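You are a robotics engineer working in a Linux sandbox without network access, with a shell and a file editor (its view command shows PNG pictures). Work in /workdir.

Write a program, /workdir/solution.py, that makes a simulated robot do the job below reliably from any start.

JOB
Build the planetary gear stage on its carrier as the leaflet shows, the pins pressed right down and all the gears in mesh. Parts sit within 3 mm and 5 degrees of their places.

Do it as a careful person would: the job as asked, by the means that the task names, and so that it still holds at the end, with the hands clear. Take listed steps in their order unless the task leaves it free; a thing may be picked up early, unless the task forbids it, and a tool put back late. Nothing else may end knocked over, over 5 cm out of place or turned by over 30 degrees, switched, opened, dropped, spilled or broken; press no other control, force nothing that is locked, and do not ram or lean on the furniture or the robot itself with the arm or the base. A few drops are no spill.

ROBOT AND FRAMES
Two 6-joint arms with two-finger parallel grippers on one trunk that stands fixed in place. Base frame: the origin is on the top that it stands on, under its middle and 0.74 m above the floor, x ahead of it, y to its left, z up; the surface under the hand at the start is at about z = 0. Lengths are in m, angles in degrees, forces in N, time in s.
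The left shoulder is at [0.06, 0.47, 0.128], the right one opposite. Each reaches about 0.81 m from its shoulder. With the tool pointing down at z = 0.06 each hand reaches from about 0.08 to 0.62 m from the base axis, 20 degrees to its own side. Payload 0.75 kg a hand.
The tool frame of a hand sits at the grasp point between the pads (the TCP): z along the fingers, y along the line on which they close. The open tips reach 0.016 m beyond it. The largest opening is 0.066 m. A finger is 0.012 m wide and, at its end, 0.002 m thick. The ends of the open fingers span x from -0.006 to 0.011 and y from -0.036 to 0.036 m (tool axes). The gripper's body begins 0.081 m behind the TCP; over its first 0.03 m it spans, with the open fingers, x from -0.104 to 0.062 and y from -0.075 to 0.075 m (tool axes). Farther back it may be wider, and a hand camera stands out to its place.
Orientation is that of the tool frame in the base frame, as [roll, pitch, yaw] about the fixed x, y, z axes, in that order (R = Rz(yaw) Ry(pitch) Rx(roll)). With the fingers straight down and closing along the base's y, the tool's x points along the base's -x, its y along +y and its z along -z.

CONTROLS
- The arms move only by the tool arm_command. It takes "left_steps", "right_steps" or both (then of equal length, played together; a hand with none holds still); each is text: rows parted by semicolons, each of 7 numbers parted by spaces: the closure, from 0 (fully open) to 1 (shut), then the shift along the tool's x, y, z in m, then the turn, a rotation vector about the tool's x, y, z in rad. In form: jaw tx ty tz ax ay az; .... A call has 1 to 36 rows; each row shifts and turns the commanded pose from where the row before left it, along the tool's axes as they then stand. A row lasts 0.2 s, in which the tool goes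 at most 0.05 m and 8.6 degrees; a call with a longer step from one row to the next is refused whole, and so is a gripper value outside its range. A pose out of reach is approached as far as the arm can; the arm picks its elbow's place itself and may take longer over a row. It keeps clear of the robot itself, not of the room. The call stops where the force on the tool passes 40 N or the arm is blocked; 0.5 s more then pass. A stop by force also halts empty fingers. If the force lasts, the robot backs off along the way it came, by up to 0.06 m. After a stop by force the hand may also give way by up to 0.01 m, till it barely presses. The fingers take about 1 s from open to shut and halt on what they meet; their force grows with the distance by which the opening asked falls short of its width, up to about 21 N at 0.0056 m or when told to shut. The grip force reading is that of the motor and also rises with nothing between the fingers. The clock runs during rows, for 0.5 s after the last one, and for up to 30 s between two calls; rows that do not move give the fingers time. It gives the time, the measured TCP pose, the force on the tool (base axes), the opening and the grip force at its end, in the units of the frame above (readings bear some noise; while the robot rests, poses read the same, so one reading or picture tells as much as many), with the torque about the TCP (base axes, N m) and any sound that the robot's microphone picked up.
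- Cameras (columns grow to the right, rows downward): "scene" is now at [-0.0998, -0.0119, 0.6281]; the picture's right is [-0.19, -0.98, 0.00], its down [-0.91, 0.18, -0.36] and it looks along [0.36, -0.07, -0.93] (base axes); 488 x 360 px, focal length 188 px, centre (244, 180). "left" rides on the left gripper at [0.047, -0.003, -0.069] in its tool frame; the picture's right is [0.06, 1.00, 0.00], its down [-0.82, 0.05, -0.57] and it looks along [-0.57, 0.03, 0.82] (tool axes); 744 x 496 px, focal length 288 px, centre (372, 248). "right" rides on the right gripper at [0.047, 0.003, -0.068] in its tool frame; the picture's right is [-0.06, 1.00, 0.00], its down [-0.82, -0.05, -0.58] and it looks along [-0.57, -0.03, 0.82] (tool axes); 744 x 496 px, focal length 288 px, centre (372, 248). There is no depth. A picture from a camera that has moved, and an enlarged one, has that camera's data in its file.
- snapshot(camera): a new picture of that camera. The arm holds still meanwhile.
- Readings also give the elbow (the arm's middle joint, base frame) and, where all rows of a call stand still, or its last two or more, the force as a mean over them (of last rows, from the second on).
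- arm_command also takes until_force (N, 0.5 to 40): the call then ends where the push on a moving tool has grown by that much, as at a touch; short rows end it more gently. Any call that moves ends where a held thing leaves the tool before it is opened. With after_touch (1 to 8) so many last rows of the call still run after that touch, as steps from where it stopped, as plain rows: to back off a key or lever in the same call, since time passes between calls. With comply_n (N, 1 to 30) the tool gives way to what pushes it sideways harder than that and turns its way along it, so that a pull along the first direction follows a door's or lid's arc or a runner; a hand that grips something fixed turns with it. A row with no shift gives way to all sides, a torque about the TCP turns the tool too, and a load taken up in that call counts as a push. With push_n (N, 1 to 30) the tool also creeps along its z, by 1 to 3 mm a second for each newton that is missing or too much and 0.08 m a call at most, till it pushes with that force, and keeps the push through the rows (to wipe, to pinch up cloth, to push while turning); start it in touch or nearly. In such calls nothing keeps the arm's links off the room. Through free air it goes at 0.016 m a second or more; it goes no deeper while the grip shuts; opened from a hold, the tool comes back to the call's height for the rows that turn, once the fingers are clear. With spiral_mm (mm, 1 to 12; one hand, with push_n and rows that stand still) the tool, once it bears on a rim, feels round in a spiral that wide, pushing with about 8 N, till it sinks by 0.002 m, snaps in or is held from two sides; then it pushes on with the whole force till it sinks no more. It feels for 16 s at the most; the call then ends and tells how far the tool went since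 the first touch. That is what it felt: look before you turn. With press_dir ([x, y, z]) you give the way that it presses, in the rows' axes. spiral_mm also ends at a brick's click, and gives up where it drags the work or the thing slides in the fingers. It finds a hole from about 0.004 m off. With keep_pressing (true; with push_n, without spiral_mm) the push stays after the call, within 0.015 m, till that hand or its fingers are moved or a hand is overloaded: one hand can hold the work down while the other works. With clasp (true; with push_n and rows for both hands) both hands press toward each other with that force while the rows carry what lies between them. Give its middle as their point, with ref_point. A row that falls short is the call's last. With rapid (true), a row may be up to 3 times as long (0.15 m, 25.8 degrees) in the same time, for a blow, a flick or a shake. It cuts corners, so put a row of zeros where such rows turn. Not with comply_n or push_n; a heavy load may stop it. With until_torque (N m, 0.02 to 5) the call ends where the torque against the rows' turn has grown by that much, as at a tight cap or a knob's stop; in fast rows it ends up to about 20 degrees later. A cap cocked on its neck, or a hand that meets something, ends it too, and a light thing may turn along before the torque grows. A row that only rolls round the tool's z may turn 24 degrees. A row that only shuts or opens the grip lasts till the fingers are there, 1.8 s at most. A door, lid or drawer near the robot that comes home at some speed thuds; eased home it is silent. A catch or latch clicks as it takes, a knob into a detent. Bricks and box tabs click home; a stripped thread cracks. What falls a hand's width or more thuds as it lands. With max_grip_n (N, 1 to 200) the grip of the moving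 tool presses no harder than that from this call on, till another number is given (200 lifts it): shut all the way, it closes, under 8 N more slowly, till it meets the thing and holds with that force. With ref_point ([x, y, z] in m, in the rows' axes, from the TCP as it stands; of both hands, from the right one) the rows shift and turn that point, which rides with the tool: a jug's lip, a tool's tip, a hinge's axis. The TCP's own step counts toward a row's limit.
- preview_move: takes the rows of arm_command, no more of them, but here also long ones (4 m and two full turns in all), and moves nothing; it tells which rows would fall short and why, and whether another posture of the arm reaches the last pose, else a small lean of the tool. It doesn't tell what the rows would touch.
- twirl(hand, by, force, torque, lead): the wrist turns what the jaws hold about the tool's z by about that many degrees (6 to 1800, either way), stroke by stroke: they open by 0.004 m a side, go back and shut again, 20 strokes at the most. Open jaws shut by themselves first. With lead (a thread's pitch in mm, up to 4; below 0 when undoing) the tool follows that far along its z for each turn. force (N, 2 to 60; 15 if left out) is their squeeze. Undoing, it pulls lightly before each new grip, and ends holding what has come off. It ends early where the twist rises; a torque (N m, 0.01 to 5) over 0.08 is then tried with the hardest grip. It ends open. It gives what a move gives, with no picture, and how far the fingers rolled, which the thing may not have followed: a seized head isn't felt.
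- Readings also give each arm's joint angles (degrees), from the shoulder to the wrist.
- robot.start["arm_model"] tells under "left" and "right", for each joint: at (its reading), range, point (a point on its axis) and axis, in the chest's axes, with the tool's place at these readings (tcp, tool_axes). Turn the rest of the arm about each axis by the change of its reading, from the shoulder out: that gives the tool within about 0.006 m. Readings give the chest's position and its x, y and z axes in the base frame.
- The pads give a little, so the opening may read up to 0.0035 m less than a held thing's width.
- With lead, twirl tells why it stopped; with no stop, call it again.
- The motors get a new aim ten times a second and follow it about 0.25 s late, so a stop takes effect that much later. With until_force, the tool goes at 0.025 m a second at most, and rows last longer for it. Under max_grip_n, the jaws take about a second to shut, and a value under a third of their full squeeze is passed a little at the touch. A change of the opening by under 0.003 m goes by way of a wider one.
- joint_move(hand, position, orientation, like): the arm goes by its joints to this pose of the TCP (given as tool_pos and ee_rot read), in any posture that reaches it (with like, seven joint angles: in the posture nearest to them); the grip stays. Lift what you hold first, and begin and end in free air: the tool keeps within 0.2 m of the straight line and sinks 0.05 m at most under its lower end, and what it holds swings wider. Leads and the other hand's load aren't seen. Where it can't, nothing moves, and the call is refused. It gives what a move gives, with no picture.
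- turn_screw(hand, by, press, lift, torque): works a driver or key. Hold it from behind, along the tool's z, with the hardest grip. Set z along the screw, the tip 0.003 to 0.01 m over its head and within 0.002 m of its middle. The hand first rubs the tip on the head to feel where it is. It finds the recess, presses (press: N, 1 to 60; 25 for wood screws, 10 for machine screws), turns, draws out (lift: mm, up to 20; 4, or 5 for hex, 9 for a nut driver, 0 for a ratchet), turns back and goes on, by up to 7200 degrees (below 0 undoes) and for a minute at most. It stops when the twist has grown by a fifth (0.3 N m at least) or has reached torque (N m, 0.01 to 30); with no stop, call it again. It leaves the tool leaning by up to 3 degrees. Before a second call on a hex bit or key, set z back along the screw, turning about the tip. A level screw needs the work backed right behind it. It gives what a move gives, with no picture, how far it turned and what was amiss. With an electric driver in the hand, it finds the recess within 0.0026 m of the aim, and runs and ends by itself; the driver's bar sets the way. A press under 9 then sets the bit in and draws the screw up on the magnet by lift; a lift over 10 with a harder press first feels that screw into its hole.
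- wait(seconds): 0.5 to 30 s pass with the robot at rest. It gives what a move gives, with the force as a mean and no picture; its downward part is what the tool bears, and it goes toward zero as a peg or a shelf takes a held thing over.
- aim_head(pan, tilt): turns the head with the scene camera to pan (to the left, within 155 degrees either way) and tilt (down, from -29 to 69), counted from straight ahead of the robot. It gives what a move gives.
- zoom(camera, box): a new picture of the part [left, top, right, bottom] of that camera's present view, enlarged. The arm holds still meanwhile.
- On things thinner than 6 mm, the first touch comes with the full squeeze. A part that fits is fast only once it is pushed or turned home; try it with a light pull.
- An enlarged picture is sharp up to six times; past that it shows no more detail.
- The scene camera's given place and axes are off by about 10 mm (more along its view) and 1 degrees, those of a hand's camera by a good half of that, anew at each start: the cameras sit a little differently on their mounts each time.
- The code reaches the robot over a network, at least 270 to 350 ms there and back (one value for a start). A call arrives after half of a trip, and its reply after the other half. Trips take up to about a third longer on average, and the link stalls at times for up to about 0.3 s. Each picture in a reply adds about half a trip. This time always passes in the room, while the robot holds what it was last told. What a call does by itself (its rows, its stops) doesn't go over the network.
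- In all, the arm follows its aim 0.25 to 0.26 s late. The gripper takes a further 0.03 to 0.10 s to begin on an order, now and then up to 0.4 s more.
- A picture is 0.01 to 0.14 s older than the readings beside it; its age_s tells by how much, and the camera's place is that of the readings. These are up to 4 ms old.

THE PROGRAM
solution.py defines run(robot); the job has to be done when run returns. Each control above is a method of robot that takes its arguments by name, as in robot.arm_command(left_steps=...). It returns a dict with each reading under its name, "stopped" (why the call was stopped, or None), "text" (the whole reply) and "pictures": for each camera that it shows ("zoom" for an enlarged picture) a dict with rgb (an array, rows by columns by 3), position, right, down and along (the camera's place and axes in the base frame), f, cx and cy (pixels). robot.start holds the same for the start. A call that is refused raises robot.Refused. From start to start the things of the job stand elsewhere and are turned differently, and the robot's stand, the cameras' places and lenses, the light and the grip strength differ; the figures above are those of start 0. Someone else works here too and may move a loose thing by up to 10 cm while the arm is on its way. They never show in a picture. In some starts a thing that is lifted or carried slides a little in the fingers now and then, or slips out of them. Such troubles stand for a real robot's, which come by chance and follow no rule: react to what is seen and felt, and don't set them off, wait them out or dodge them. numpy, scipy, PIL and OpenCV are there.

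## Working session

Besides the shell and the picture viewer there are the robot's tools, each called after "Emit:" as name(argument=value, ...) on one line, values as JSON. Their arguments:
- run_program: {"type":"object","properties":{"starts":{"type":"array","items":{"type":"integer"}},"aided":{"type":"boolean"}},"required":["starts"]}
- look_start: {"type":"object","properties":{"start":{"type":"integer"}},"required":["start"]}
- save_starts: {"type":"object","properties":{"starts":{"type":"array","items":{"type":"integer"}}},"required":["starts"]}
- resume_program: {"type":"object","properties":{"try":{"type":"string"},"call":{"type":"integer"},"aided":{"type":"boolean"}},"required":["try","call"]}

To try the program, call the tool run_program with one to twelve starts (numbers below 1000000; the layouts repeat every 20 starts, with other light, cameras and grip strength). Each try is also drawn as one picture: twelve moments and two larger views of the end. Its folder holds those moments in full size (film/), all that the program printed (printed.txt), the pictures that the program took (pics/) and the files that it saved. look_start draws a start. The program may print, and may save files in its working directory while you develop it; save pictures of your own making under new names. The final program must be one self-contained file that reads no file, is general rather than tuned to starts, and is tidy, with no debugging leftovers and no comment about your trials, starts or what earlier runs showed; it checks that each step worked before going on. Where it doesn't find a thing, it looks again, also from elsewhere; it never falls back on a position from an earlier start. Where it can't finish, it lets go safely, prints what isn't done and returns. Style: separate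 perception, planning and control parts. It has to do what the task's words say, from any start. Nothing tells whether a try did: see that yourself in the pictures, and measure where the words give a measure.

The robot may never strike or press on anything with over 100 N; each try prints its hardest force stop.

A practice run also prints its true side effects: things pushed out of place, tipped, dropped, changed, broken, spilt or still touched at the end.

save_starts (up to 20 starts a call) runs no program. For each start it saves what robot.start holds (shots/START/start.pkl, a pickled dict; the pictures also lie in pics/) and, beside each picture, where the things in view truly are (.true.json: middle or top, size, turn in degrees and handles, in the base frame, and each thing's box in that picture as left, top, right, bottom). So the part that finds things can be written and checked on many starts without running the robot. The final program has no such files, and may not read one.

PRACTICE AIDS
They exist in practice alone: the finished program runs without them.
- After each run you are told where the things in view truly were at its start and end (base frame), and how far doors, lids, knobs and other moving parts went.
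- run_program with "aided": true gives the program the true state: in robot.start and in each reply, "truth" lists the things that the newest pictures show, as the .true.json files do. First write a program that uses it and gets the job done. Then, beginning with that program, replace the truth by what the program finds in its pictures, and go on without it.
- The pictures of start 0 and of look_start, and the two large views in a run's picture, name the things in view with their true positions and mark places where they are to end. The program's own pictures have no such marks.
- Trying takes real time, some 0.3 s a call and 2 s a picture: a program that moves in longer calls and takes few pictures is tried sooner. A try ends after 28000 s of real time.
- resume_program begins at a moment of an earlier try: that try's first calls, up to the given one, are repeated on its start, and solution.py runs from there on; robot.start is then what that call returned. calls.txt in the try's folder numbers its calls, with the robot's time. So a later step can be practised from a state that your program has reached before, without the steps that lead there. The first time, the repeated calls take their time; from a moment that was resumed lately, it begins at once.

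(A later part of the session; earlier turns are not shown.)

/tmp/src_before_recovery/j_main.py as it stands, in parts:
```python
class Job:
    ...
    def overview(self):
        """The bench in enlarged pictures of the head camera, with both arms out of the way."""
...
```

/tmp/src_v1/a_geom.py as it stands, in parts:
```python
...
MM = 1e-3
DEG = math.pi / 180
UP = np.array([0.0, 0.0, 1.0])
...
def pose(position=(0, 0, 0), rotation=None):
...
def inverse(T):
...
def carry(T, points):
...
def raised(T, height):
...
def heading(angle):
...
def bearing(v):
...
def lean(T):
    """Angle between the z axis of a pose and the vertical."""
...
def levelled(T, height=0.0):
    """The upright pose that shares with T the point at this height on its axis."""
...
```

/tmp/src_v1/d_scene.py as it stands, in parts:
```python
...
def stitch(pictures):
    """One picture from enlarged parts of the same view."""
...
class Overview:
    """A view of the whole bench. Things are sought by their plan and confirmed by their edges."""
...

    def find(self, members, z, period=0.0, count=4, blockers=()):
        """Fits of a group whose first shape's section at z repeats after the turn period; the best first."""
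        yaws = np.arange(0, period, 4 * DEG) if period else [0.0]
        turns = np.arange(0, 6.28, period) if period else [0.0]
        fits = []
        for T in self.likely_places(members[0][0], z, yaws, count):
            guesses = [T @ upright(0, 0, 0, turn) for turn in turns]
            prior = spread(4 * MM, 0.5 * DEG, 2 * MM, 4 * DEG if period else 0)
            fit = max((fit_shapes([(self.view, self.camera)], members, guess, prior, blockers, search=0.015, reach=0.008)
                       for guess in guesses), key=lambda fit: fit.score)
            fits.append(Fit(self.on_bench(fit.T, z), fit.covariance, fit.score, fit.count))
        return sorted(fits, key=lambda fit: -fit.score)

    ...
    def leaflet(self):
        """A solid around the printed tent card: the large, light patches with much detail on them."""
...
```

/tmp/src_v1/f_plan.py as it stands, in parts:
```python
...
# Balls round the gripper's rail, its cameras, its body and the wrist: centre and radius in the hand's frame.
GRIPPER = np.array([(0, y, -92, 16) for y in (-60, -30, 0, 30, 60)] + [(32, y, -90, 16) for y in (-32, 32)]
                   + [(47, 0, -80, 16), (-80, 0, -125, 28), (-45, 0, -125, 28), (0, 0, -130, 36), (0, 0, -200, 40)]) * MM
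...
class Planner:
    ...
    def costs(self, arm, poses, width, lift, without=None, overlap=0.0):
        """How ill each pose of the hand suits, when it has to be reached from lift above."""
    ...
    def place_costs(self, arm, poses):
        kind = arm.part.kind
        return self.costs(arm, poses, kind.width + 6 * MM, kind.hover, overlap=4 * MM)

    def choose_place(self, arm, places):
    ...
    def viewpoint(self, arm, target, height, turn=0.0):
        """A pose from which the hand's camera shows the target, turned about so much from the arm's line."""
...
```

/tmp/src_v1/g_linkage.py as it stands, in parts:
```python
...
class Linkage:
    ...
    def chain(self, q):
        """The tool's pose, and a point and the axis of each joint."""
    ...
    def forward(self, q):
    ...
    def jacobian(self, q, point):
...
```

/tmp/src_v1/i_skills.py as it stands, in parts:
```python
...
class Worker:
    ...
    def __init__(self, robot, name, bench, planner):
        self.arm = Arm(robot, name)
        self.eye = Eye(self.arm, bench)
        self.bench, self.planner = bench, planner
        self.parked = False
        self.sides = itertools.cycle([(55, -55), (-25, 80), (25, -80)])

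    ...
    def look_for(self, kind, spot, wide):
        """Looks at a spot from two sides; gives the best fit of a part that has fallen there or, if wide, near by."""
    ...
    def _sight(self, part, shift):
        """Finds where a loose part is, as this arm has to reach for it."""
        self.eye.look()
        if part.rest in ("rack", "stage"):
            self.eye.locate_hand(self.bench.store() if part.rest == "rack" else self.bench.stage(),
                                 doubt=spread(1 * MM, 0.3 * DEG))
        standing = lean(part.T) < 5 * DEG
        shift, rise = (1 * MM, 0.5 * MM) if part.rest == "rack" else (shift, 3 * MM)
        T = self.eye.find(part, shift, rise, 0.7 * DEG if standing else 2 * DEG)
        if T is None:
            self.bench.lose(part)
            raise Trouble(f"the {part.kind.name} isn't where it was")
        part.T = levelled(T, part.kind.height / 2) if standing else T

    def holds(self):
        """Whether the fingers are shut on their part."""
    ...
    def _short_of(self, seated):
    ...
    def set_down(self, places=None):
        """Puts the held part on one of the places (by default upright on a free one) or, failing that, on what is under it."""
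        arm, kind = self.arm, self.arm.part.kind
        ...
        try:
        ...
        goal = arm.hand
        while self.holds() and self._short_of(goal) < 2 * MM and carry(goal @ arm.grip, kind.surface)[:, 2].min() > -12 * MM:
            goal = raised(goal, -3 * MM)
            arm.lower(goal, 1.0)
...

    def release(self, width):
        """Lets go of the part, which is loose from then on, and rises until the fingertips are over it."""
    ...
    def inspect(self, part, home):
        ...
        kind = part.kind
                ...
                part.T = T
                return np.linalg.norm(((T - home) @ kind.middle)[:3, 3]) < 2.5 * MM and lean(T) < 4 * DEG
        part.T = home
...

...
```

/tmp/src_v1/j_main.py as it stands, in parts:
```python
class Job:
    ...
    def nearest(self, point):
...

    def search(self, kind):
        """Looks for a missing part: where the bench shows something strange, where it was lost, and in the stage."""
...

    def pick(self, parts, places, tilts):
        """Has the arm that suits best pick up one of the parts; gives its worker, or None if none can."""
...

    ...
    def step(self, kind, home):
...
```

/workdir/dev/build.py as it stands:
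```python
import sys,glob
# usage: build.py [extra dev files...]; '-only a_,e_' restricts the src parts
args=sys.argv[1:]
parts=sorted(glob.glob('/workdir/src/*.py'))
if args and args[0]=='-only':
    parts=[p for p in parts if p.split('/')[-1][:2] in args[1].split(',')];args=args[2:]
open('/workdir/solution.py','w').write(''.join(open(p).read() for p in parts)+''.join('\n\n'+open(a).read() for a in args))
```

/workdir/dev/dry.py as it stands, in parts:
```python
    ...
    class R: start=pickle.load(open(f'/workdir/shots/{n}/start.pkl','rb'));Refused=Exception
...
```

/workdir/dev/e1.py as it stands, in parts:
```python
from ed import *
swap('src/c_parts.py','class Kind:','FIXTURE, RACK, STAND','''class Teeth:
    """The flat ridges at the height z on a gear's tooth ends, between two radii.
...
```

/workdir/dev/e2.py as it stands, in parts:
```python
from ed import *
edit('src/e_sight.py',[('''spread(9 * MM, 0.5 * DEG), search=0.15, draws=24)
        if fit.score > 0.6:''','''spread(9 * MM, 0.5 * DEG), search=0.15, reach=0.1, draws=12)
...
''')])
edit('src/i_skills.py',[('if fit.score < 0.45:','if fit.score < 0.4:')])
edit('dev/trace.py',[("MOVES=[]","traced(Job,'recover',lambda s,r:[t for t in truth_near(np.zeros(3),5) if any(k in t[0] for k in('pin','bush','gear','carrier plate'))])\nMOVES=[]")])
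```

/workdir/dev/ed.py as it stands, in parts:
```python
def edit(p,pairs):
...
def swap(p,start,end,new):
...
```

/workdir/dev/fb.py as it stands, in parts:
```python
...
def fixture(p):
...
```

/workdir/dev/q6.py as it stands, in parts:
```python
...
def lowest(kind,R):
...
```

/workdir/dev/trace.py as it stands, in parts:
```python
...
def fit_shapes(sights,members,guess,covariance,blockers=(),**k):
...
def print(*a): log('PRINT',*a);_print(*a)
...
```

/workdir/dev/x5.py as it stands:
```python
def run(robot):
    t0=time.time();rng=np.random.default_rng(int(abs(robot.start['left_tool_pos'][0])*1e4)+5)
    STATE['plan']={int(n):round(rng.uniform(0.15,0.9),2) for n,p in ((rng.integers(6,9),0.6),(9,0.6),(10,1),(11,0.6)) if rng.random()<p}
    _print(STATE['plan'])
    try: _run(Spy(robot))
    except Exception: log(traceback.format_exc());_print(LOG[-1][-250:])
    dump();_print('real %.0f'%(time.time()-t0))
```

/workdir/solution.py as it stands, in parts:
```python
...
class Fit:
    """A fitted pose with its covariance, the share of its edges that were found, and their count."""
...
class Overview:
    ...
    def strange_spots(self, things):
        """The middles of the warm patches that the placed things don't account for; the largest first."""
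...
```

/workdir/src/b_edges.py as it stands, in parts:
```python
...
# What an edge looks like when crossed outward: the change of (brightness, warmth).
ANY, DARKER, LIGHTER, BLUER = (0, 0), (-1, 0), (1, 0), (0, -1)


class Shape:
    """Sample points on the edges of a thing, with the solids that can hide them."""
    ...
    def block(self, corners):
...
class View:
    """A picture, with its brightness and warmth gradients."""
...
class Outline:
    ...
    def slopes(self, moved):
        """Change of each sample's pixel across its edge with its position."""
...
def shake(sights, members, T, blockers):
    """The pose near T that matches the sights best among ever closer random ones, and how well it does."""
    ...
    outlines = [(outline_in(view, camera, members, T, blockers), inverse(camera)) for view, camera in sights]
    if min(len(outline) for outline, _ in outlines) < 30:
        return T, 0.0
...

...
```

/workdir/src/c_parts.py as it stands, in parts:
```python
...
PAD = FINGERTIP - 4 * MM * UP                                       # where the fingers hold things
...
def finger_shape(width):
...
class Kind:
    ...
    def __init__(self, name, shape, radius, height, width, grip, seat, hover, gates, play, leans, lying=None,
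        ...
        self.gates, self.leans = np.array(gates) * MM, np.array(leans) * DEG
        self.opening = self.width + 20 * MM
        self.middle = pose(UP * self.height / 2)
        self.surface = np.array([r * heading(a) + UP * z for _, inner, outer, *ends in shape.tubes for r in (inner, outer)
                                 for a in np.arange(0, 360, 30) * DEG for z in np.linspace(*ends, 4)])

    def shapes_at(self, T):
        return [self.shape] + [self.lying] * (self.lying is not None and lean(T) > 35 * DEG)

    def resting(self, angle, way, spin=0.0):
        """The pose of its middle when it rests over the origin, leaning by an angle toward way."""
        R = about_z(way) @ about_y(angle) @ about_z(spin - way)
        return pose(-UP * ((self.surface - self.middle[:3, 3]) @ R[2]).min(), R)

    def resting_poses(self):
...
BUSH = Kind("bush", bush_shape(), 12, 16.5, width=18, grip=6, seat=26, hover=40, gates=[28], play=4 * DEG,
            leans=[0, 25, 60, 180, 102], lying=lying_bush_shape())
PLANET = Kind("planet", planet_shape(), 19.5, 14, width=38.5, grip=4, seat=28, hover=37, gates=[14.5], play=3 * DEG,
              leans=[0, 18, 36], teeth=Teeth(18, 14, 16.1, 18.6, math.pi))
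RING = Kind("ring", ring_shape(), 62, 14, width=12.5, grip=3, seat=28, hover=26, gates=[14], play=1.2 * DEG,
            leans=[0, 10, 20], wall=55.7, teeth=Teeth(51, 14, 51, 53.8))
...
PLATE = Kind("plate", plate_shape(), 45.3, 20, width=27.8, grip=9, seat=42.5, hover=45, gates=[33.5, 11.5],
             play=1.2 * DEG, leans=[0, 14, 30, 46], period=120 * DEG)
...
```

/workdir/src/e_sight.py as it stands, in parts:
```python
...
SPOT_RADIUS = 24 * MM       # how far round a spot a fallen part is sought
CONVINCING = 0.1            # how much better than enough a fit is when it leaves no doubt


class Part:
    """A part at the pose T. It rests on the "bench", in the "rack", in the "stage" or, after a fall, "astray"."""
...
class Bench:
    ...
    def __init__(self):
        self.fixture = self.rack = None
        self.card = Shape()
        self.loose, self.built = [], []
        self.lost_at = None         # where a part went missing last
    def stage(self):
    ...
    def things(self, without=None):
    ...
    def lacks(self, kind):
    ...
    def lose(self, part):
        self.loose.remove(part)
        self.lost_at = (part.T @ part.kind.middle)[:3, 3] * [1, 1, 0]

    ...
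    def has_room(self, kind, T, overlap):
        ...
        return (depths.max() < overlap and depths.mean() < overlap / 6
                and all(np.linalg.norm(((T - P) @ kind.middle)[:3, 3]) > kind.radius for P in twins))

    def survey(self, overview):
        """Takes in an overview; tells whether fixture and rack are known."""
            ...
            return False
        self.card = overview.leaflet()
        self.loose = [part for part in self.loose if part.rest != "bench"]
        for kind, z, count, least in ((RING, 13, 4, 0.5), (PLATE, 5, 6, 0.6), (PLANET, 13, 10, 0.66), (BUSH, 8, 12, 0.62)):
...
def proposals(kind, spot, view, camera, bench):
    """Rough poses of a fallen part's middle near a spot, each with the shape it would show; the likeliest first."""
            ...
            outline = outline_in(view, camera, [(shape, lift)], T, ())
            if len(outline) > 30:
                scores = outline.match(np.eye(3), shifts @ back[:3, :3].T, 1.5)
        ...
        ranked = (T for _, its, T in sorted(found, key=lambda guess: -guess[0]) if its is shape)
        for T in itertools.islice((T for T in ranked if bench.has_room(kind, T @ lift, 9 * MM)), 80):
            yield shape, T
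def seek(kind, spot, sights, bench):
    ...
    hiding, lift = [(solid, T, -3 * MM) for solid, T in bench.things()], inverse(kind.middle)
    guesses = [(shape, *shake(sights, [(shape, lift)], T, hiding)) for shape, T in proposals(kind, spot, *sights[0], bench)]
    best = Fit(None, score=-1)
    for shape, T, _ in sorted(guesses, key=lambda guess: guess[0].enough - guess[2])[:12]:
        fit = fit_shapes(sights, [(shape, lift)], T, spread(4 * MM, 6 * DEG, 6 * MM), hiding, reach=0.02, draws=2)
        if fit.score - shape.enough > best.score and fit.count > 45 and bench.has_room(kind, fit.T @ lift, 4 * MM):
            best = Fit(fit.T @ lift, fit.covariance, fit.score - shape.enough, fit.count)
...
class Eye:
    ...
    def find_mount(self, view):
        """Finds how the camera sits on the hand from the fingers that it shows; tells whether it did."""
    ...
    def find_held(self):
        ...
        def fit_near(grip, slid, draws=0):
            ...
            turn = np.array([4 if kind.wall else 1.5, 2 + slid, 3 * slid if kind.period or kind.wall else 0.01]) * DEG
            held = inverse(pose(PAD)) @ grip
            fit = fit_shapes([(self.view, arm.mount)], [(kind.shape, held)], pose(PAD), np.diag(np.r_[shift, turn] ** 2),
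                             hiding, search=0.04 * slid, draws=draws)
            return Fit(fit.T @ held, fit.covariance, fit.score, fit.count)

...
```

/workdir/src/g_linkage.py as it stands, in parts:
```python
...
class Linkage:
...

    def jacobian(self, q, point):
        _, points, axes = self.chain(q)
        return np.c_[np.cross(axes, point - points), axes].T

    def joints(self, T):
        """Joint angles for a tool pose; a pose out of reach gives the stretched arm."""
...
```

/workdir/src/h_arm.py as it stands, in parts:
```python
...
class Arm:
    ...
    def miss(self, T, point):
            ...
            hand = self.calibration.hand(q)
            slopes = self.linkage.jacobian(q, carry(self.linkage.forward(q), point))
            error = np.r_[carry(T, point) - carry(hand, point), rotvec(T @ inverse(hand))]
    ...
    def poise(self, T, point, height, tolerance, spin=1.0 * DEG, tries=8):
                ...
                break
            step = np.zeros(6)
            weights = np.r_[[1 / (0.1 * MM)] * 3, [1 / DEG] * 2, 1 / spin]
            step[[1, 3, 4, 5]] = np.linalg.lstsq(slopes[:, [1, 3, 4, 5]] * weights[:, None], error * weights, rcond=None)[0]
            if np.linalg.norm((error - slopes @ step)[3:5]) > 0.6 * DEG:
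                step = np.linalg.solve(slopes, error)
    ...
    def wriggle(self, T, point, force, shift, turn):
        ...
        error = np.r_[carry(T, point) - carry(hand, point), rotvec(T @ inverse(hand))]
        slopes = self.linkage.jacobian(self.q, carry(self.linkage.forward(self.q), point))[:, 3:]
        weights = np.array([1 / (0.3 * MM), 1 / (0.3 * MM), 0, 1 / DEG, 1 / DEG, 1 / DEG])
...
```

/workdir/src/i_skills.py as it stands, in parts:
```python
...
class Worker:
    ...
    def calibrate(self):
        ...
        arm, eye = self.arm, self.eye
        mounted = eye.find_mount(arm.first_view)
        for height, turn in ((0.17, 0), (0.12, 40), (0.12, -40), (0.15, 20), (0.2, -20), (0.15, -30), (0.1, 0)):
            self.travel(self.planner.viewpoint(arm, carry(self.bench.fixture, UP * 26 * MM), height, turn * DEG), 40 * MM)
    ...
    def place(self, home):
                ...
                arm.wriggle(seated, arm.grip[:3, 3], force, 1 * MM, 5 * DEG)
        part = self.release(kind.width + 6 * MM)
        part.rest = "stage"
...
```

View /tmp/m.png

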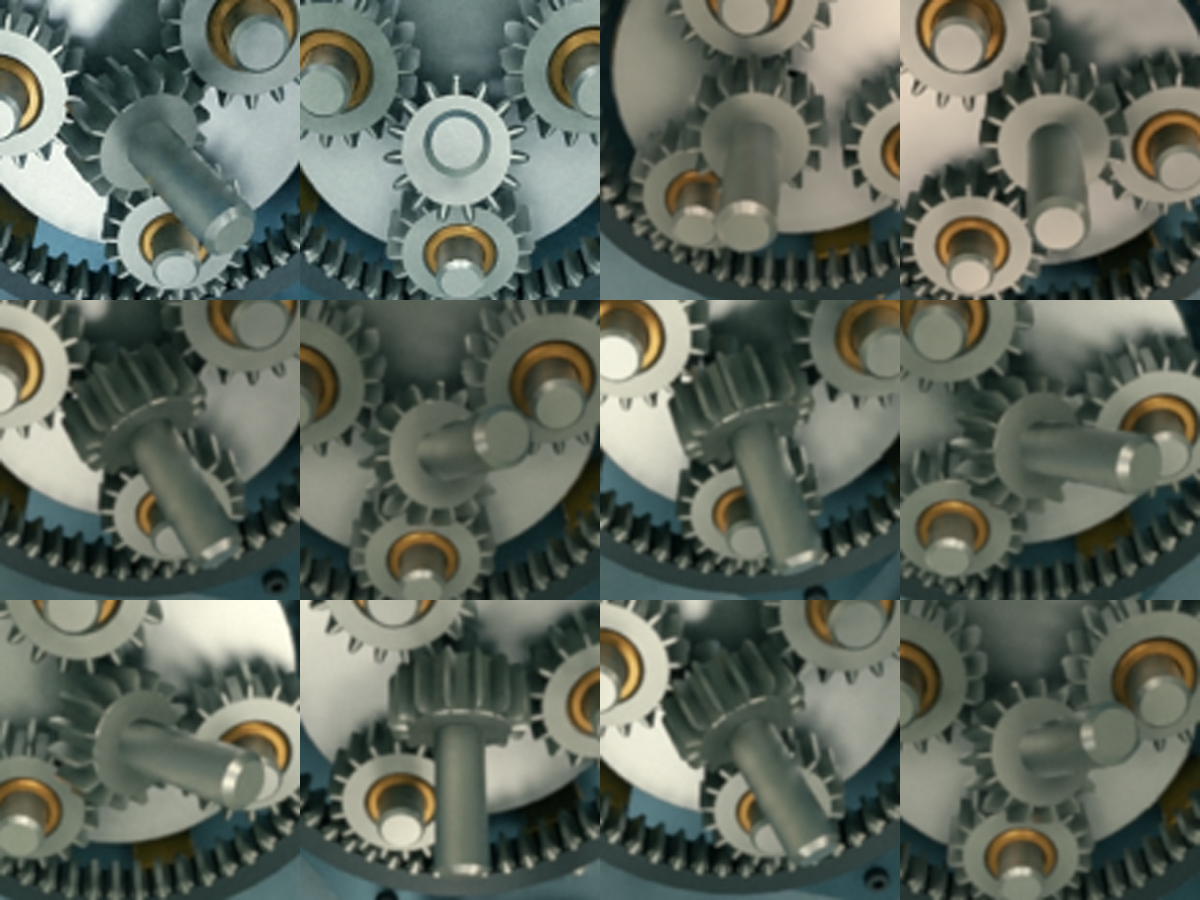

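```bash
cd /workdir/dev; cat > /tmp/e.py <<'EOF'
from ed import *
edit('src/b_edges.py',[("if min(len(outline) for outline, _ in outlines) < 30:","if min(len(outline) for outline, _ in outlines) < TELLING:"),
('''(-1, 0), (1, 0), (0, -1)
''','''(-1, 0), (1, 0), (0, -1)
TELLING = 45        # so many samples have to be in view to tell a part from clutter
''')])
edit('src/e_sight.py',[("if len(outline) > 30:","if len(outline) > TELLING:"),("fit.count > 45","fit.count > TELLING"),("9 * MM)), 80)","9 * MM)), 50)"),
('''    guesses = [(shape, *shake(sights, [(shape, lift)], T, hiding)) for shape, T in proposals(kind, spot, *sights[0], bench)]
''','''    guesses = [(shape, *shake(sights, [(shape, lift)], T, hiding))
               for sight in sights for shape, T in proposals(kind, spot, *sight, bench)]
''')])
EOF
PYTHONPATH=. python3 /tmp/e.py; export OMP_NUM_THREADS=1 OPENBLAS_NUM_THREADS=1; (python3 q21.py sun,plate,pin,bush,ring,planet 0 > /tmp/b0.txt &  python3 q21.py sun,plate,pin,bush,ring,planet 1 > /tmp/b1.txt; wait); cat /tmp/b0.txt /tmp/b1.txt | sort -k2,2 -k1,1 | sed 's/  */ /g'
```

```text
019_101:2 bush was 0.37 now 0.37 ok [[219, -50, 18, 0]] [-0. 1. 0.] 11s
019_101:3 bush was 0.38 now 0.38 ok [[131, 15, 18, 0]] [-2. -1. 0.] 11s
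019_105:3 bush was 0.34 now 0.34 ok [[125, 46, 34, 0]] [-1. -0. 1.] 15s
019_107:1 bush was 0.39 now 0.39 ok [[142, 24, 18, 0]] [ 0. 1. -0.] 11s
019_107:2 bush was 0.40 now 0.41 ok [[126, 5, 18, 0]] [ 0. -0. -0.] 12s
019_108:2 bush was 0.20 now 0.28 ok [[183, -31, 34, 0]] [-1. 1. 1.] 13s
019_116:2 bush was 0.25 now 0.23 ok [[123, -246, 10, 102]] [-1. 1. -0.] 6s
019_116:3 bush was 0.39 now 0.39 ok [[170, -166, 18, 0]] [-1. -0. 2.] 11s
019_101:0 pin was 0.16 now 0.16 FALSE [] 9s
019_101:1 pin was 0.18 now 0.21 ok [[162, -116, 30, 0]] [1. 0. 0.] 11s
019_102:0 pin was 0.12 now 0.14 ok [[170, 40, 32, 90]] [ 0. 0. -0.] 12s
019_102:1 pin was -0.02 now 0.01 ok [[148, 60, 32, 90]] [1. 1. 2.] 10s
019_102:2 pin was 0.12 now 0.19 ok [[148, 60, 32, 90]] [-0. -0. 0.] 10s
019_102:3 pin was 0.15 now 0.12 ok [[171, -139, 6, 90]] [-1. -0. 2.] 7s
019_105:0 pin was 0.18 now 0.18 ok [[183, 50, 42, 1]] [-1. 0. 1.] 10s
019_105:1 pin was 0.05 now 0.06 ok [[134, 49, 46, 0]] [ 0. -0. 0.] 10s
019_105:2 pin was -0.05 now 0.16 ok [[134, 49, 46, 0]] [0. 0. 0.] 10s
019_107:0 pin was 0.10 now 0.11 ok [[202, -188, 6, 90]] [0. 0. 1.] 6s
019_108:0 pin was 0.14 now 0.13 ok [[188, -203, 6, 90]] [-1. 0. 2.] 8s
019_108:1 pin was 0.01 now 0.03 ok [[276, -179, 6, 90]] [-1. -0. 2.] 6s
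019_116:0 pin was -0.22 now -1.00 none [] 6s
019_116:1 pin was 0.16 now 0.17 ok [[157, -134, 16, 90]] [-0. -1. -0.] 7s
021_117:0 planet was 0.23 now 0.23 ok [[175, -85, 34, 4]] [-1. 0. 0.] 5s
021_118:0 planet was 0.35 now 0.35 ok [[149, -118, 17, 0]] [-1. -1. -1.] 5s
021_117:4 plate was -0.08 now -0.09 weak [[177, -29, 65, 45]] [-4. 3. -3.] 48s
021_117:5 plate was -0.10 now 0.06 ok [[177, -29, 65, 45]] [-9. 0. 2.] 47s
021_117:6 plate was -0.08 now -0.03 MISS [[177, -29, 65, 45]] 47s
021_117:7 plate was -0.09 now 0.08 ok [[177, -29, 65, 45]] [-8. 0. 2.] 50s
021_100:0 ring was -0.32 now -0.30 none [] 3s
021_100:4 ring was 0.19 now 0.19 ok [[232, 68, 13, 5]] [ 0. -1. -0.] 4s
021_100:9 ring was 0.12 now 0.12 ok [[235, 68, 13, 5]] [ 0. -1. -0.] 5s
021_103:0 ring was -0.21 now -1.00 none [] 9s
021_103:2 ring was 0.12 now 0.13 ok [[155, -44, 47, 3]] [-1. -1. -0.] 5s
021_106:0 ring was -0.24 now -0.26 none [] 5s
021_106:3 ring was -0.09 now 0.16 ok [[154, -44, 47, 3]] [-1. -0. -1.] 5s
021_106:4 ring was 0.17 now 0.19 ok [[154, -44, 47, 3]] [-1. -0. 0.] 5s
021_115:0 ring was -0.25 now -0.30 none [] 5s
021_115:4 ring was 0.13 now 0.13 ok [[150, 0, 35, 0]] [-0. 1. -0.] 5s
021_103:3 sun was 0.24 now 0.24 ok [[296, -215, 14, 107]] [-1. 0. 3.] 12s
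021_103:4 sun was 0.19 now 0.20 ok [[298, -203, 14, 107]] [-1. -0. 3.] 8s
021_103:5 sun was -0.13 now 0.16 ok [[311, -213, 14, 107]] [-2. -0. 4.] 9s
021_103:6 sun was -0.04 now -0.04 none [] 47s
021_103:7 sun was -0.16 now 0.17 ok [[311, -213, 14, 107]] [-2. 0. 4.] 9s
021_103:9 sun was -0.08 now 0.15 ok [[311, -213, 14, 107]] [-2. 0. 4.] 10s
021_106:5 sun was -0.17 now -0.19 none [] 8s
021_106:6 sun was -0.09 now 0.22 ok [[147, -51, 54, 29]] [-1. 0. -0.] 26s
021_106:7 sun was -0.05 now 0.27 ok [[147, -51, 54, 29]] [-1. 0. 0.] 22s
021_106:8 sun was -0.06 now 0.15 ok [[147, -51, 54, 29]] [-1. 0. 0.] 21s
021_106:9 sun was -0.04 now 0.22 ok [[147, -51, 54, 29]] [-1. 0. -0.] 23s
021_115:5 sun was 0.21 now 0.21 ok [[334, -284, 14, 107]] [ 0. -1. 2.] 8s
021_117:1 sun was -0.08 now 0.19 ok [[154, -57, 60, 0]] [-0. 0. 0.] 22s
021_117:2 sun was -0.08 now 0.21 ok [[154, -57, 60, 0]] [-0. 0. -0.] 21s
021_117:3 sun was 0.13 now 0.13 ok [[154, -57, 60, 0]] [-1. 0. 0.] 24s
021_118:1 sun was -0.15 now -0.08 none [] 24s
021_118:2 sun was -0.09 now -0.06 weak [[145, -45, 52, 39]] [ 0. -1. -1.] 26s
021_118:3 sun was -0.05 now -0.08 MISS [[145, -45, 52, 39]] 23s
021_118:4 sun was -0.08 now -0.12 MISS [[145, -45, 52, 39]] 27s
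021_118:5 sun was -0.03 now -0.03 MISS [[145, -45, 52, 39]] 26s
021_100:10 sun was -0.03 now 0.10 ok [[165, -84, 53, 32]] [-1. 0. 1.] 22s
021_100:11 sun was -0.03 now 0.17 ok [[165, -84, 53, 32]] [-1. 0. 1.] 21s
021_100:12 sun was -0.06 now 0.22 ok [[165, -84, 53, 32]] [-1. 0. -0.] 22s
021_100:13 sun was -0.03 now 0.25 ok [[165, -84, 53, 32]] [-1. 0. 0.] 21s
021_103:11 sun was -0.16 now 0.17 ok [[311, -213, 14, 107]] [-2. 0. 4.] 8s
```

```bash
cd /workdir/dev; cat > /tmp/e.py <<'EOF'
from ed import *
edit('src/e_sight.py',[('''        self.card = Shape()
''','''        self.card = None
'''),
('''        self.card = overview.leaflet()
''','''        self.card = self.card or overview.leaflet()
''')])
edit('src/c_parts.py',[('''    def resting(self, angle, way, spin=0.0):
''','''    def lowest(self, T):
        return carry(T, self.surface)[:, 2].min()

    def resting(self, angle, way, spin=0.0):
'''),
('''        return pose(-UP * ((self.surface - self.middle[:3, 3]) @ R[2]).min(), R)
''','''        return pose(-UP * self.lowest(pose(rotation=R) @ inverse(self.middle)), R)
''')])
edit('src/i_skills.py',[('''        standing = lean(part.T) < 5 * DEG
        shift, rise = (1 * MM, 0.5 * MM) if part.rest == "rack" else (shift, 3 * MM)
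''','''        standing = lean(part.T) < 5 * DEG
        lying = abs(lean(part.T) - 95 * DEG) < 25 * DEG and part.kind.lowest(part.T) < 6 * MM
        shift, rise = (1 * MM, 0.5 * MM) if part.rest == "rack" else (shift, (1.5 if lying else 3) * MM)
'''),
('''        part.T = levelled(T, part.kind.height / 2) if standing else T
''','''        part.T = levelled(T, part.kind.height / 2) if standing else raised(T, -part.kind.lowest(T) * lying)
'''),
('''        while self.holds() and self._short_of(goal) < 2 * MM and carry(goal @ arm.grip, kind.surface)[:, 2].min() > -12 * MM:
''','''        while self.holds() and self._short_of(goal) < 2 * MM and kind.lowest(goal @ arm.grip) > -12 * MM:
'''),
("[(55, -55), (-25, 80), (25, -80)]","[(55, -55), (-25, 80), (25, -80), (0, 60), (-60, 0), (80, 20), (-20, -80)]")])
EOF
PYTHONPATH=. python3 /tmp/e.py; grep -n "card" q18.py q21.py dry.py trace.py | cut -c1-140; cd ..; W=200 dev/ev.sh 021_start100 505 565 "poise|set_fingers|release" | head -50
```

```text
q18.py:10:    s=t['seeks'][k];b=Bench();b.fixture,b.rack,card,loose,built=s['bench'];b.card.__dict__.update(card)
q21.py:8:    if T and T[0][0]>290: b.card=Shape()
dry.py:9:    b.fixture,b.rack=W['fixture'],W['rack'];b.card.__dict__.update(W['card']);b.loose=[Part({k.name:k for k in(PIN,BUSH,PLANET,RING
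trace.py:75:    SEEKS.append(dict(kind=kind.name,spot=spot,wide=wide,view=s.eye.view.n,T=r.T,score=r.score,truth=STATE['truth'],cams=LOOKS[-
trace.py:107:    st=dict(n=n,call=len(CALLS),fixture=b.fixture,rack=b.rack,card=b.card.__dict__,loose=[P(p) for p in b.loose],built=[P(p) fo
trace.py:116:    b.fixture,b.rack,b.loose,b.built=st['fixture'],st['rack'],[P(p) for p in st['loose']],[P(p) for p in st['built']];b.card.__
c505 p155 look_for -> '-0.03', [185.06, -79.42, 59.07], 'lean 99', ['sun gear shaft', [0.165, -0.084, 0.053], 32, [0.015, 0.091]]
c515 p162 strange_spots -> []
c516 p162 set_fingers -> 66.0 -> 66.0
c520 p164 look_for -> '-0.09', [180.78, -30.86, 63. ], 'lean 45', ['bush', [0.183, -0.05, 0.034], 0, [0.026, 0.043], 'planet gear', [0.183, -0.05, 0.035], 0, [0.028, 0.042], 'pin', [0.183, -0.05, 0.03
c521 p164 set_fingers -> 66.0 -> 66.0
c525 p166 look_for -> '0.01', [169.61, -77.39, 63.63], 'lean 103', ['sun gear shaft', [0.165, -0.084, 0.053], 32, [0.015, 0.091]]
c528 p166 set_fingers -> 32.0 -> 32.4
c537 p168 poise -> True, [-0.04, 0.64, 0. , -0.1 , 0.53, -0.04], 'h -0.4', {'tries': 4}
c538 p168 set_fingers -> 0.0 -> 10.7
c539 p168 pick -> [ 0.48 0. -0.74 -0.15 0.48 -0.16]
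c539 p168 set_down sun
c540 p168 STOPPED stopped in row 1 left hand: the held thing left the tool; the commanded pose is now the measured one
c540 p168 TEXT ['stopped in row 1 left hand: the held thing left the tool; the commanded pose is now the measured one']
c540 p168 travel TROUBLE the left arm was stopped on its way
c542 p168 set_fingers -> 32.0 -> 32.0
c543 p168 release -> [148.86, -78.87, 102.75], 'lean 104.3'
c543 p168 set_down -> [148.86, -78.87, 102.75], 104.32478015922082
c544 p168 set_fingers -> 32.0 -> 32.0
c553 p170 poise -> False, [ 0.66, 0.36, -0. , 0.21, -0.14, 0.1 ], 'h 2.8', {'tries': 4}
c554 p170 set_fingers -> 0.0 -> 0.0
c556 p170 set_fingers -> 32.0 -> 32.0
c557 p170 release -> [157.34, -75.83, 100.16], 'lean 103.0'
c557 p170 pick TROUBLE the sun wasn't picked up
```

```bash
cd /workdir/dev; cat > /tmp/e.py <<'EOF'
from ed import *
edit('src/e_sight.py',[('''        self.card = None
''','''        self.card = Shape()
'''),
('''        self.card = self.card or overview.leaflet()
''','''        self.card = self.card if self.card.blocks else overview.leaflet()
''')])
swap('src/j_main.py','    def search(self, kind):','    def pick(self','''    def look_for(self, kind, spot, wide=False):
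        try:
            return self.nearest(spot).look_for(kind, spot, wide)
        except Trouble as trouble:
            print(f"Looking elsewhere: {trouble}.")
            return Fit(None, score=-1)

    def search(self, kind):
        """Looks for a missing part: where the bench shows something strange, where it was lost, and in the stage.

        A doubtful find counts only if a look from other sides bears it out.
        """
        bench, best = self.bench, Fit(None, score=-0.5 * CONVINCING)
        spots = [(spot, False) for spot in self.survey().strange_spots(bench.things())[:4]]
        for spot, wide in spots + [(bench.lost_at, True), (bench.fixture[:3, 3], True)]:
            if spot is not None and bench.lacks(kind) and best.score < CONVINCING:
                fit = self.look_for(kind, spot, wide)
                fit.score += 0 if wide else CONVINCING
                best = fit if fit.score > best.score else best
        if best.T is not None and best.score < CONVINCING:
            again = self.look_for(kind, kind.centre(best.T) * [1, 1, 0])
            agrees = again.T is not None and np.linalg.norm(kind.centre(again.T) - kind.centre(best.T)) < 4 * MM
            best = again if again.score >= CONVINCING or agrees and again.score + best.score > 0 else Fit(None)
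        if best.T is not None:
            bench.loose.append(Part(kind, best.T, "astray"))

''')
edit('src/c_parts.py',[('''    def lowest(self, T):
''','''    def centre(self, T):
        return carry(T, UP * self.height / 2)

    def lowest(self, T):
''')])
edit('src/e_sight.py',[("(part.T @ part.kind.middle)[:3, 3] * [1, 1, 0]","part.kind.centre(part.T) * [1, 1, 0]"),
("np.linalg.norm(((T - P) @ kind.middle)[:3, 3])","np.linalg.norm(kind.centre(T) - kind.centre(P))")])
edit('src/i_skills.py',[("np.linalg.norm(((T - home) @ kind.middle)[:3, 3])","np.linalg.norm(kind.centre(T) - kind.centre(home))")])
EOF
PYTHONPATH=. python3 /tmp/e.py; cd ..; grep -E "look_for|fit#" runs/021_start117/log.txt | head -0; python3 dev/build.py dev/trace.py dev/x3.py dev/x5.py; python3 -m pyflakes solution.py 2>/dev/null | head
```

```text
(no output)
```

```bash
cd /workdir/dev; cat > /tmp/e.py <<'EOF'
from ed import *
swap('src/c_parts.py','        self.surface = ','    def shapes_at','''        walls = [r * heading(a) + UP * z for _, inner, outer, *ends in shape.tubes for r in (inner, outer)
                 for a in np.arange(0, 360, 30) * DEG for z in np.linspace(*ends, 4)]
        self.surface = np.r_[walls, shape.samples[::4, :3]]

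''')
EOF
PYTHONPATH=. python3 /tmp/e.py; export OMP_NUM_THREADS=1 OPENBLAS_NUM_THREADS=1; (python3 q21.py plate,ring,bush 0 > /tmp/b0.txt &  python3 q21.py plate,ring,bush 1 > /tmp/b1.txt; wait); cat /tmp/b0.txt /tmp/b1.txt | sort -k2,2 -k1,1 | sed 's/  */ /g' | cut -c1-50; cd ..; python3 dev/build.py dev/trace.py dev/x3.py dev/x5.py
```

```text
019_101:2 bush was 0.37 now 0.37 ok [[219, -50, 18
019_101:3 bush was 0.38 now 0.38 ok [[131, 15, 18,
019_105:3 bush was 0.34 now 0.34 ok [[125, 46, 34,
019_107:1 bush was 0.39 now 0.39 ok [[142, 24, 18,
019_107:2 bush was 0.40 now 0.41 ok [[126, 5, 18, 
019_108:2 bush was 0.20 now 0.28 ok [[183, -31, 34
019_116:2 bush was 0.25 now 0.20 ok [[123, -246, 1
019_116:3 bush was 0.39 now 0.39 ok [[170, -166, 1
021_117:4 plate was -0.08 now 0.09 ok [[177, -29, 
021_117:5 plate was -0.10 now -0.10 MISS [[177, -2
021_117:6 plate was -0.08 now -1.00 MISS [[177, -2
021_117:7 plate was -0.09 now 0.04 ok [[177, -29, 
021_100:0 ring was -0.32 now -0.30 none [] 4s
021_100:4 ring was 0.19 now 0.19 ok [[232, 68, 13,
021_100:9 ring was 0.12 now 0.12 ok [[235, 68, 13,
021_103:0 ring was -0.21 now -1.00 none [] 5s
021_103:2 ring was 0.12 now 0.13 ok [[155, -44, 47
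021_106:0 ring was -0.24 now -0.26 none [] 5s
021_106:3 ring was -0.09 now 0.16 ok [[154, -44, 4
021_106:4 ring was 0.17 now 0.19 ok [[154, -44, 47
021_115:0 ring was -0.25 now -1.00 none [] 5s
021_115:4 ring was 0.13 now 0.13 ok [[150, 0, 35, 
```

```bash
cd /workdir; awk 'length>120 {print FILENAME": "FNR": "$0}' src/*.py
```

```text
src/d_scene.py: 65:             scores.append(cv2.filter2D(plan, -1, (inside / inside.sum() - 0.7 * around / around.sum()).astype(np.float32)))
src/d_scene.py: 79:             fit = max((fit_shapes([(self.view, self.camera)], members, guess, prior, blockers, search=0.015, reach=0.008)
src/d_scene.py: 115:                 card.block([(*(corner + back * away), z) for corner in foot for back, z in ((0, 0), (0.09, 0.27), (0.2, 0))])
src/e_sight.py: 50:         """Whether a part could be at T, reaching into the bench top or other things only here and there and by so much."""
src/e_sight.py: 72:         for kind, z, count, least in ((RING, 13, 4, 0.5), (PLATE, 5, 6, 0.6), (PLANET, 13, 10, 0.66), (BUSH, 8, 12, 0.62)):
src/e_sight.py: 148:         return [(finger_shape(arm.part.kind.width), arm.hand, 1 * MM), (arm.part.kind.shape, arm.hand @ arm.grip, 1 * MM)]
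src/e_sight.py: 192:             fit = fit_shapes([(self.view, arm.mount)], [(kind.shape, held)], pose(PAD), np.diag(np.r_[shift, turn] ** 2),
src/f_plan.py: 9:                    + [(47, 0, -80, 16), (-80, 0, -125, 28), (-45, 0, -125, 28), (0, 0, -130, 36), (0, 0, -200, 40)]) * MM
src/f_plan.py: 92:                 puts = np.min([self.costs(arm, [T @ G for G in grasps], kind.width + 6 * MM, kind.hover) for T in places], 0)
src/g_linkage.py: 42:         rise = math.atan2(out, wrist[2]) - math.atan2(self.FOREARM * math.sin(bend), upper + self.FOREARM * math.cos(bend))
src/h_arm.py: 61:             parts = int(1.1 * max(np.linalg.norm(step[:3]) / self.ROW_SHIFT, np.linalg.norm(step[3:]) / self.ROW_TURN)) + 1
src/h_arm.py: 93:                 commands[-1] -= push[k] * self.linkage.jacobian(q, carry(self.linkage.forward(q), point))[2] / self.STIFFNESS
src/h_arm.py: 157:             step[[1, 3, 4, 5]] = np.linalg.lstsq(slopes[:, [1, 3, 4, 5]] * weights[:, None], error * weights, rcond=None)[0]
src/h_arm.py: 161:             step[np.abs(step) < np.array([0.03, 0, 0.03, 0.3 * tolerance / 0.2 / DEG, 0.3 * tolerance / 0.2 / DEG, 0.2]) * DEG] = 0
src/h_arm.py: 187:             path.append(self.q + np.r_[0, 0, 0, gain @ (error + np.r_[circle, 0, 0, turn * math.sin(2 * math.pi * share)])])
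src/i_skills.py: 49:             self.travel(self.planner.viewpoint(arm, carry(self.bench.fixture, UP * 26 * MM), height, turn * DEG), 40 * MM)
src/i_skills.py: 191:         """Puts the held part on one of the places (by default upright on a free one) or, failing that, on what is under it."""
src/j_main.py: 26:         overview = Overview(View(stitch([self.robot.zoom(camera="scene", box=box)["pictures"]["zoom"] for box in boxes])))
```

```bash
cd /workdir/dev; cat > /tmp/e.py <<'EOF'
from ed import *
edit('src/d_scene.py',[('''            scores.append(cv2.filter2D(plan, -1, (inside / inside.sum() - 0.7 * around / around.sum()).astype(np.float32)))
''','''            kernel = inside / inside.sum() - 0.7 * around / around.sum()
            scores.append(cv2.filter2D(plan, -1, kernel.astype(np.float32)))
'''),
("def find(self, members, z, period=0.0, count=4, blockers=()):","def find(self, members, z, period, count):"),
("prior, blockers, search=0.015","prior, search=0.015"),
('''                card.block([(*(corner + back * away), z) for corner in foot for back, z in ((0, 0), (0.09, 0.27), (0.2, 0))])
''','''                section = ((0, 0), (0.09, 0.27), (0.2, 0))
                card.block([(*(corner + back * away), z) for corner in foot for back, z in section])
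''')])
edit('src/e_sight.py',[("reaching into the bench top or other things only here and there and by so much.","reaching into the bench or other things only here and there, by so much."),
('''        for kind, z, count, least in ((RING, 13, 4, 0.5), (PLATE, 5, 6, 0.6), (PLANET, 13, 10, 0.66), (BUSH, 8, 12, 0.62)):
''','''        for kind, z, count, least in SPREAD_OUT:
'''),
('''leaves no doubt
''','''leaves no doubt
# What lies loose on the bench: kind, height of its plan (mm), how many places are tried, and the least score.
SPREAD_OUT = [(RING, 13, 4, 0.5), (PLATE, 5, 6, 0.6), (PLANET, 13, 10, 0.66), (BUSH, 8, 12, 0.62)]
'''),
('''        return [(finger_shape(arm.part.kind.width), arm.hand, 1 * MM), (arm.part.kind.shape, arm.hand @ arm.grip, 1 * MM)]
''','''        kind = arm.part.kind
        return [(finger_shape(kind.width), arm.hand, 1 * MM), (kind.shape, arm.hand @ arm.grip, 1 * MM)]
'''),
('''            held = inverse(pose(PAD)) @ grip
            fit = fit_shapes([(self.view, arm.mount)], [(kind.shape, held)], pose(PAD), np.diag(np.r_[shift, turn] ** 2),
                             hiding, search=0.04 * slid, draws=draws)
''','''            held, prior = inverse(pose(PAD)) @ grip, np.diag(np.r_[shift, turn] ** 2)
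            fit = fit_shapes([(self.view, arm.mount)], [(kind.shape, held)], pose(PAD), prior, hiding,
                             search=0.04 * slid, draws=draws)
''')])
swap('src/f_plan.py','GRIPPER = ','YAWS = ','''GRIPPER = MM * np.array([(0, y, -92, 16) for y in (-60, -30, 0, 30, 60)] + [(32, y, -90, 16) for y in (-32, 32)]
                        + [(47, 0, -80, 16), (-80, 0, -125, 28), (-45, 0, -125, 28)]
                        + [(0, 0, -130, 36), (0, 0, -200, 40)])
''')
edit('src/f_plan.py',[('''                puts = np.min([self.costs(arm, [T @ G for G in grasps], kind.width + 6 * MM, kind.hover) for T in places], 0)
''','''                puts = np.min([self.costs(arm, [T @ G for G in grasps], kind.parting, kind.hover) for T in places], 0)
'''),("kind.width + 6 * MM","kind.parting")])
edit('src/c_parts.py',[('''        self.opening = self.width + 20 * MM
''','''        self.opening = self.width + 20 * MM         # of the fingers, for a pick
        self.parting = self.width + 6 * MM          # of the fingers, for letting go in the stage
''')])
edit('src/g_linkage.py',[('''        rise = math.atan2(out, wrist[2]) - math.atan2(self.FOREARM * math.sin(bend), upper + self.FOREARM * math.cos(bend))
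''','''        rise = math.atan2(out, wrist[2]) - bearing(self.FOREARM * heading(bend) + [upper, 0, 0])
''')])
edit('src/h_arm.py',[('''            parts = int(1.1 * max(np.linalg.norm(step[:3]) / self.ROW_SHIFT, np.linalg.norm(step[3:]) / self.ROW_TURN)) + 1
''','''            length = max(np.linalg.norm(step[:3]) / self.ROW_SHIFT, np.linalg.norm(step[3:]) / self.ROW_TURN)
            parts = int(1.1 * length) + 1
'''),
('''                commands[-1] -= push[k] * self.linkage.jacobian(q, carry(self.linkage.forward(q), point))[2] / self.STIFFNESS
''','''                commands[-1] -= push[k] * self.linkage.jacobian(q, point)[2] / self.STIFFNESS
'''),
("slopes = self.linkage.jacobian(q, carry(self.linkage.forward(q), point))","slopes = self.linkage.jacobian(q, point)"),
("self.linkage.jacobian(self.q, carry(self.linkage.forward(self.q), point))","self.linkage.jacobian(self.q, point)"),
('''            step = np.zeros(6)
            weights = np.r_[[1 / (0.1 * MM)] * 3, [1 / DEG] * 2, 1 / spin]
            step[[1, 3, 4, 5]] = np.linalg.lstsq(slopes[:, [1, 3, 4, 5]] * weights[:, None], error * weights, rcond=None)[0]
''','''            step, fine = np.zeros(6), [1, 3, 4, 5]
            weights = np.r_[[1 / (0.1 * MM)] * 3, [1 / DEG] * 2, 1 / spin]
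            step[fine] = np.linalg.lstsq(slopes[:, fine] * weights[:, None], error * weights, rcond=None)[0]
'''),
('''            step[np.abs(step) < np.array([0.03, 0, 0.03, 0.3 * tolerance / 0.2 / DEG, 0.3 * tolerance / 0.2 / DEG, 0.2]) * DEG] = 0
''','''            slight = 0.3 * tolerance / self.linkage.HAND
            step[np.abs(step) < [0.03 * DEG, 0, 0.03 * DEG, slight, slight, 0.2 * DEG]] = 0
'''),
('''            path.append(self.q + np.r_[0, 0, 0, gain @ (error + np.r_[circle, 0, 0, turn * math.sin(2 * math.pi * share)])])
''','''            sway = np.r_[circle, 0, 0, turn * math.sin(2 * math.pi * share)]
            path.append(self.q + np.r_[0, 0, 0, gain @ (error + sway)])
''')])
edit('src/g_linkage.py',[('''    def jacobian(self, q, point):
        _, points, axes = self.chain(q)
        return np.c_[np.cross(axes, point - points), axes].T
''','''    def jacobian(self, q, point):
        """How a point of the hand shifts and turns with each joint."""
        T, points, axes = self.chain(q)
        return np.c_[np.cross(axes, carry(T, point) - points), axes].T
''')])
edit('src/i_skills.py',[('''        mounted = eye.find_mount(arm.first_view)
''','''        mounted, carrier = eye.find_mount(arm.first_view), carry(self.bench.fixture, UP * 26 * MM)
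'''),("viewpoint(arm, carry(self.bench.fixture, UP * 26 * MM), height","viewpoint(arm, carrier, height"),
("Puts the held part on one of the places (by default upright on a free one) or, failing that, on what is under it.","Puts the held part on one of the places, or upright on a free one; failing that, on what is under it."),
("part = self.release(kind.width + 6 * MM)","part = self.release(kind.parting)")])
edit('src/j_main.py',[('''        overview = Overview(View(stitch([self.robot.zoom(camera="scene", box=box)["pictures"]["zoom"] for box in boxes])))
''','''        pictures = [self.robot.zoom(camera="scene", box=box)["pictures"]["zoom"] for box in boxes]
        overview = Overview(View(stitch(pictures)))
''')])
EOF
PYTHONPATH=. python3 /tmp/e.py; cd ..; awk 'length>120 {print FILENAME": "FNR": "$0}' src/*.py; grep -n "jacobian" src/*.py dev/trace.py | cut -c1-150; python3 dev/build.py; cd dev; timeout 500 python3 dry.py 3 1,7 2>&1 | tail -5
```

```text
src/g_linkage.py:33:    def jacobian(self, q, point):
src/h_arm.py:94:                commands[-1] -= push[k] * self.linkage.jacobian(q, point)[2] / self.STIFFNESS
src/h_arm.py:132:            slopes = self.linkage.jacobian(q, point)
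src/h_arm.py:183:        slopes = self.linkage.jacobian(self.q, point)[:, 3:]
Traceback (most recent call last):
  File "/workdir/dev/dry.py", line 23, in <module>
    for n in map(int,sys.argv[2:]) if sys.argv[2:] else range(20):
             ^^^^^^^^^^^^^^^^^^^^^^^^^^^^^^^^^^^^^^^^^^^^^^^^^^^^
ValueError: invalid literal for int() with base 10: '1,7'
```

```bash
cd /workdir/dev; timeout 500 python3 dry.py 3 1 7 2>&1 | tail -5 | cut -c1-250; cd ..; python3 dev/build.py; wc solution.py; grep -n "open(\|pickle\|truth" solution.py
```

```text
1: pinR0(0,0) pinR0(0,0) pinR0(0,0) busL0(0,0) busL0(0,0) busL0(0,0) plaR0(0,0) plaR0(0,0) plaR10(2,0) rinL0(1,4) sunR0(0,0) plaL0(0,0) 8s
7: pinR0(0,0) pinR0(0,0) pinR0(0,0) busL0(0,0) busL0(0,0) busL10(1,0) plaR0(0,0) plaR0(0,0) plaR10(1,0) rinL0(1,0) sunR0(0,0) plaL0(0,0) 7s
  2016  12903 101433 solution.py
```

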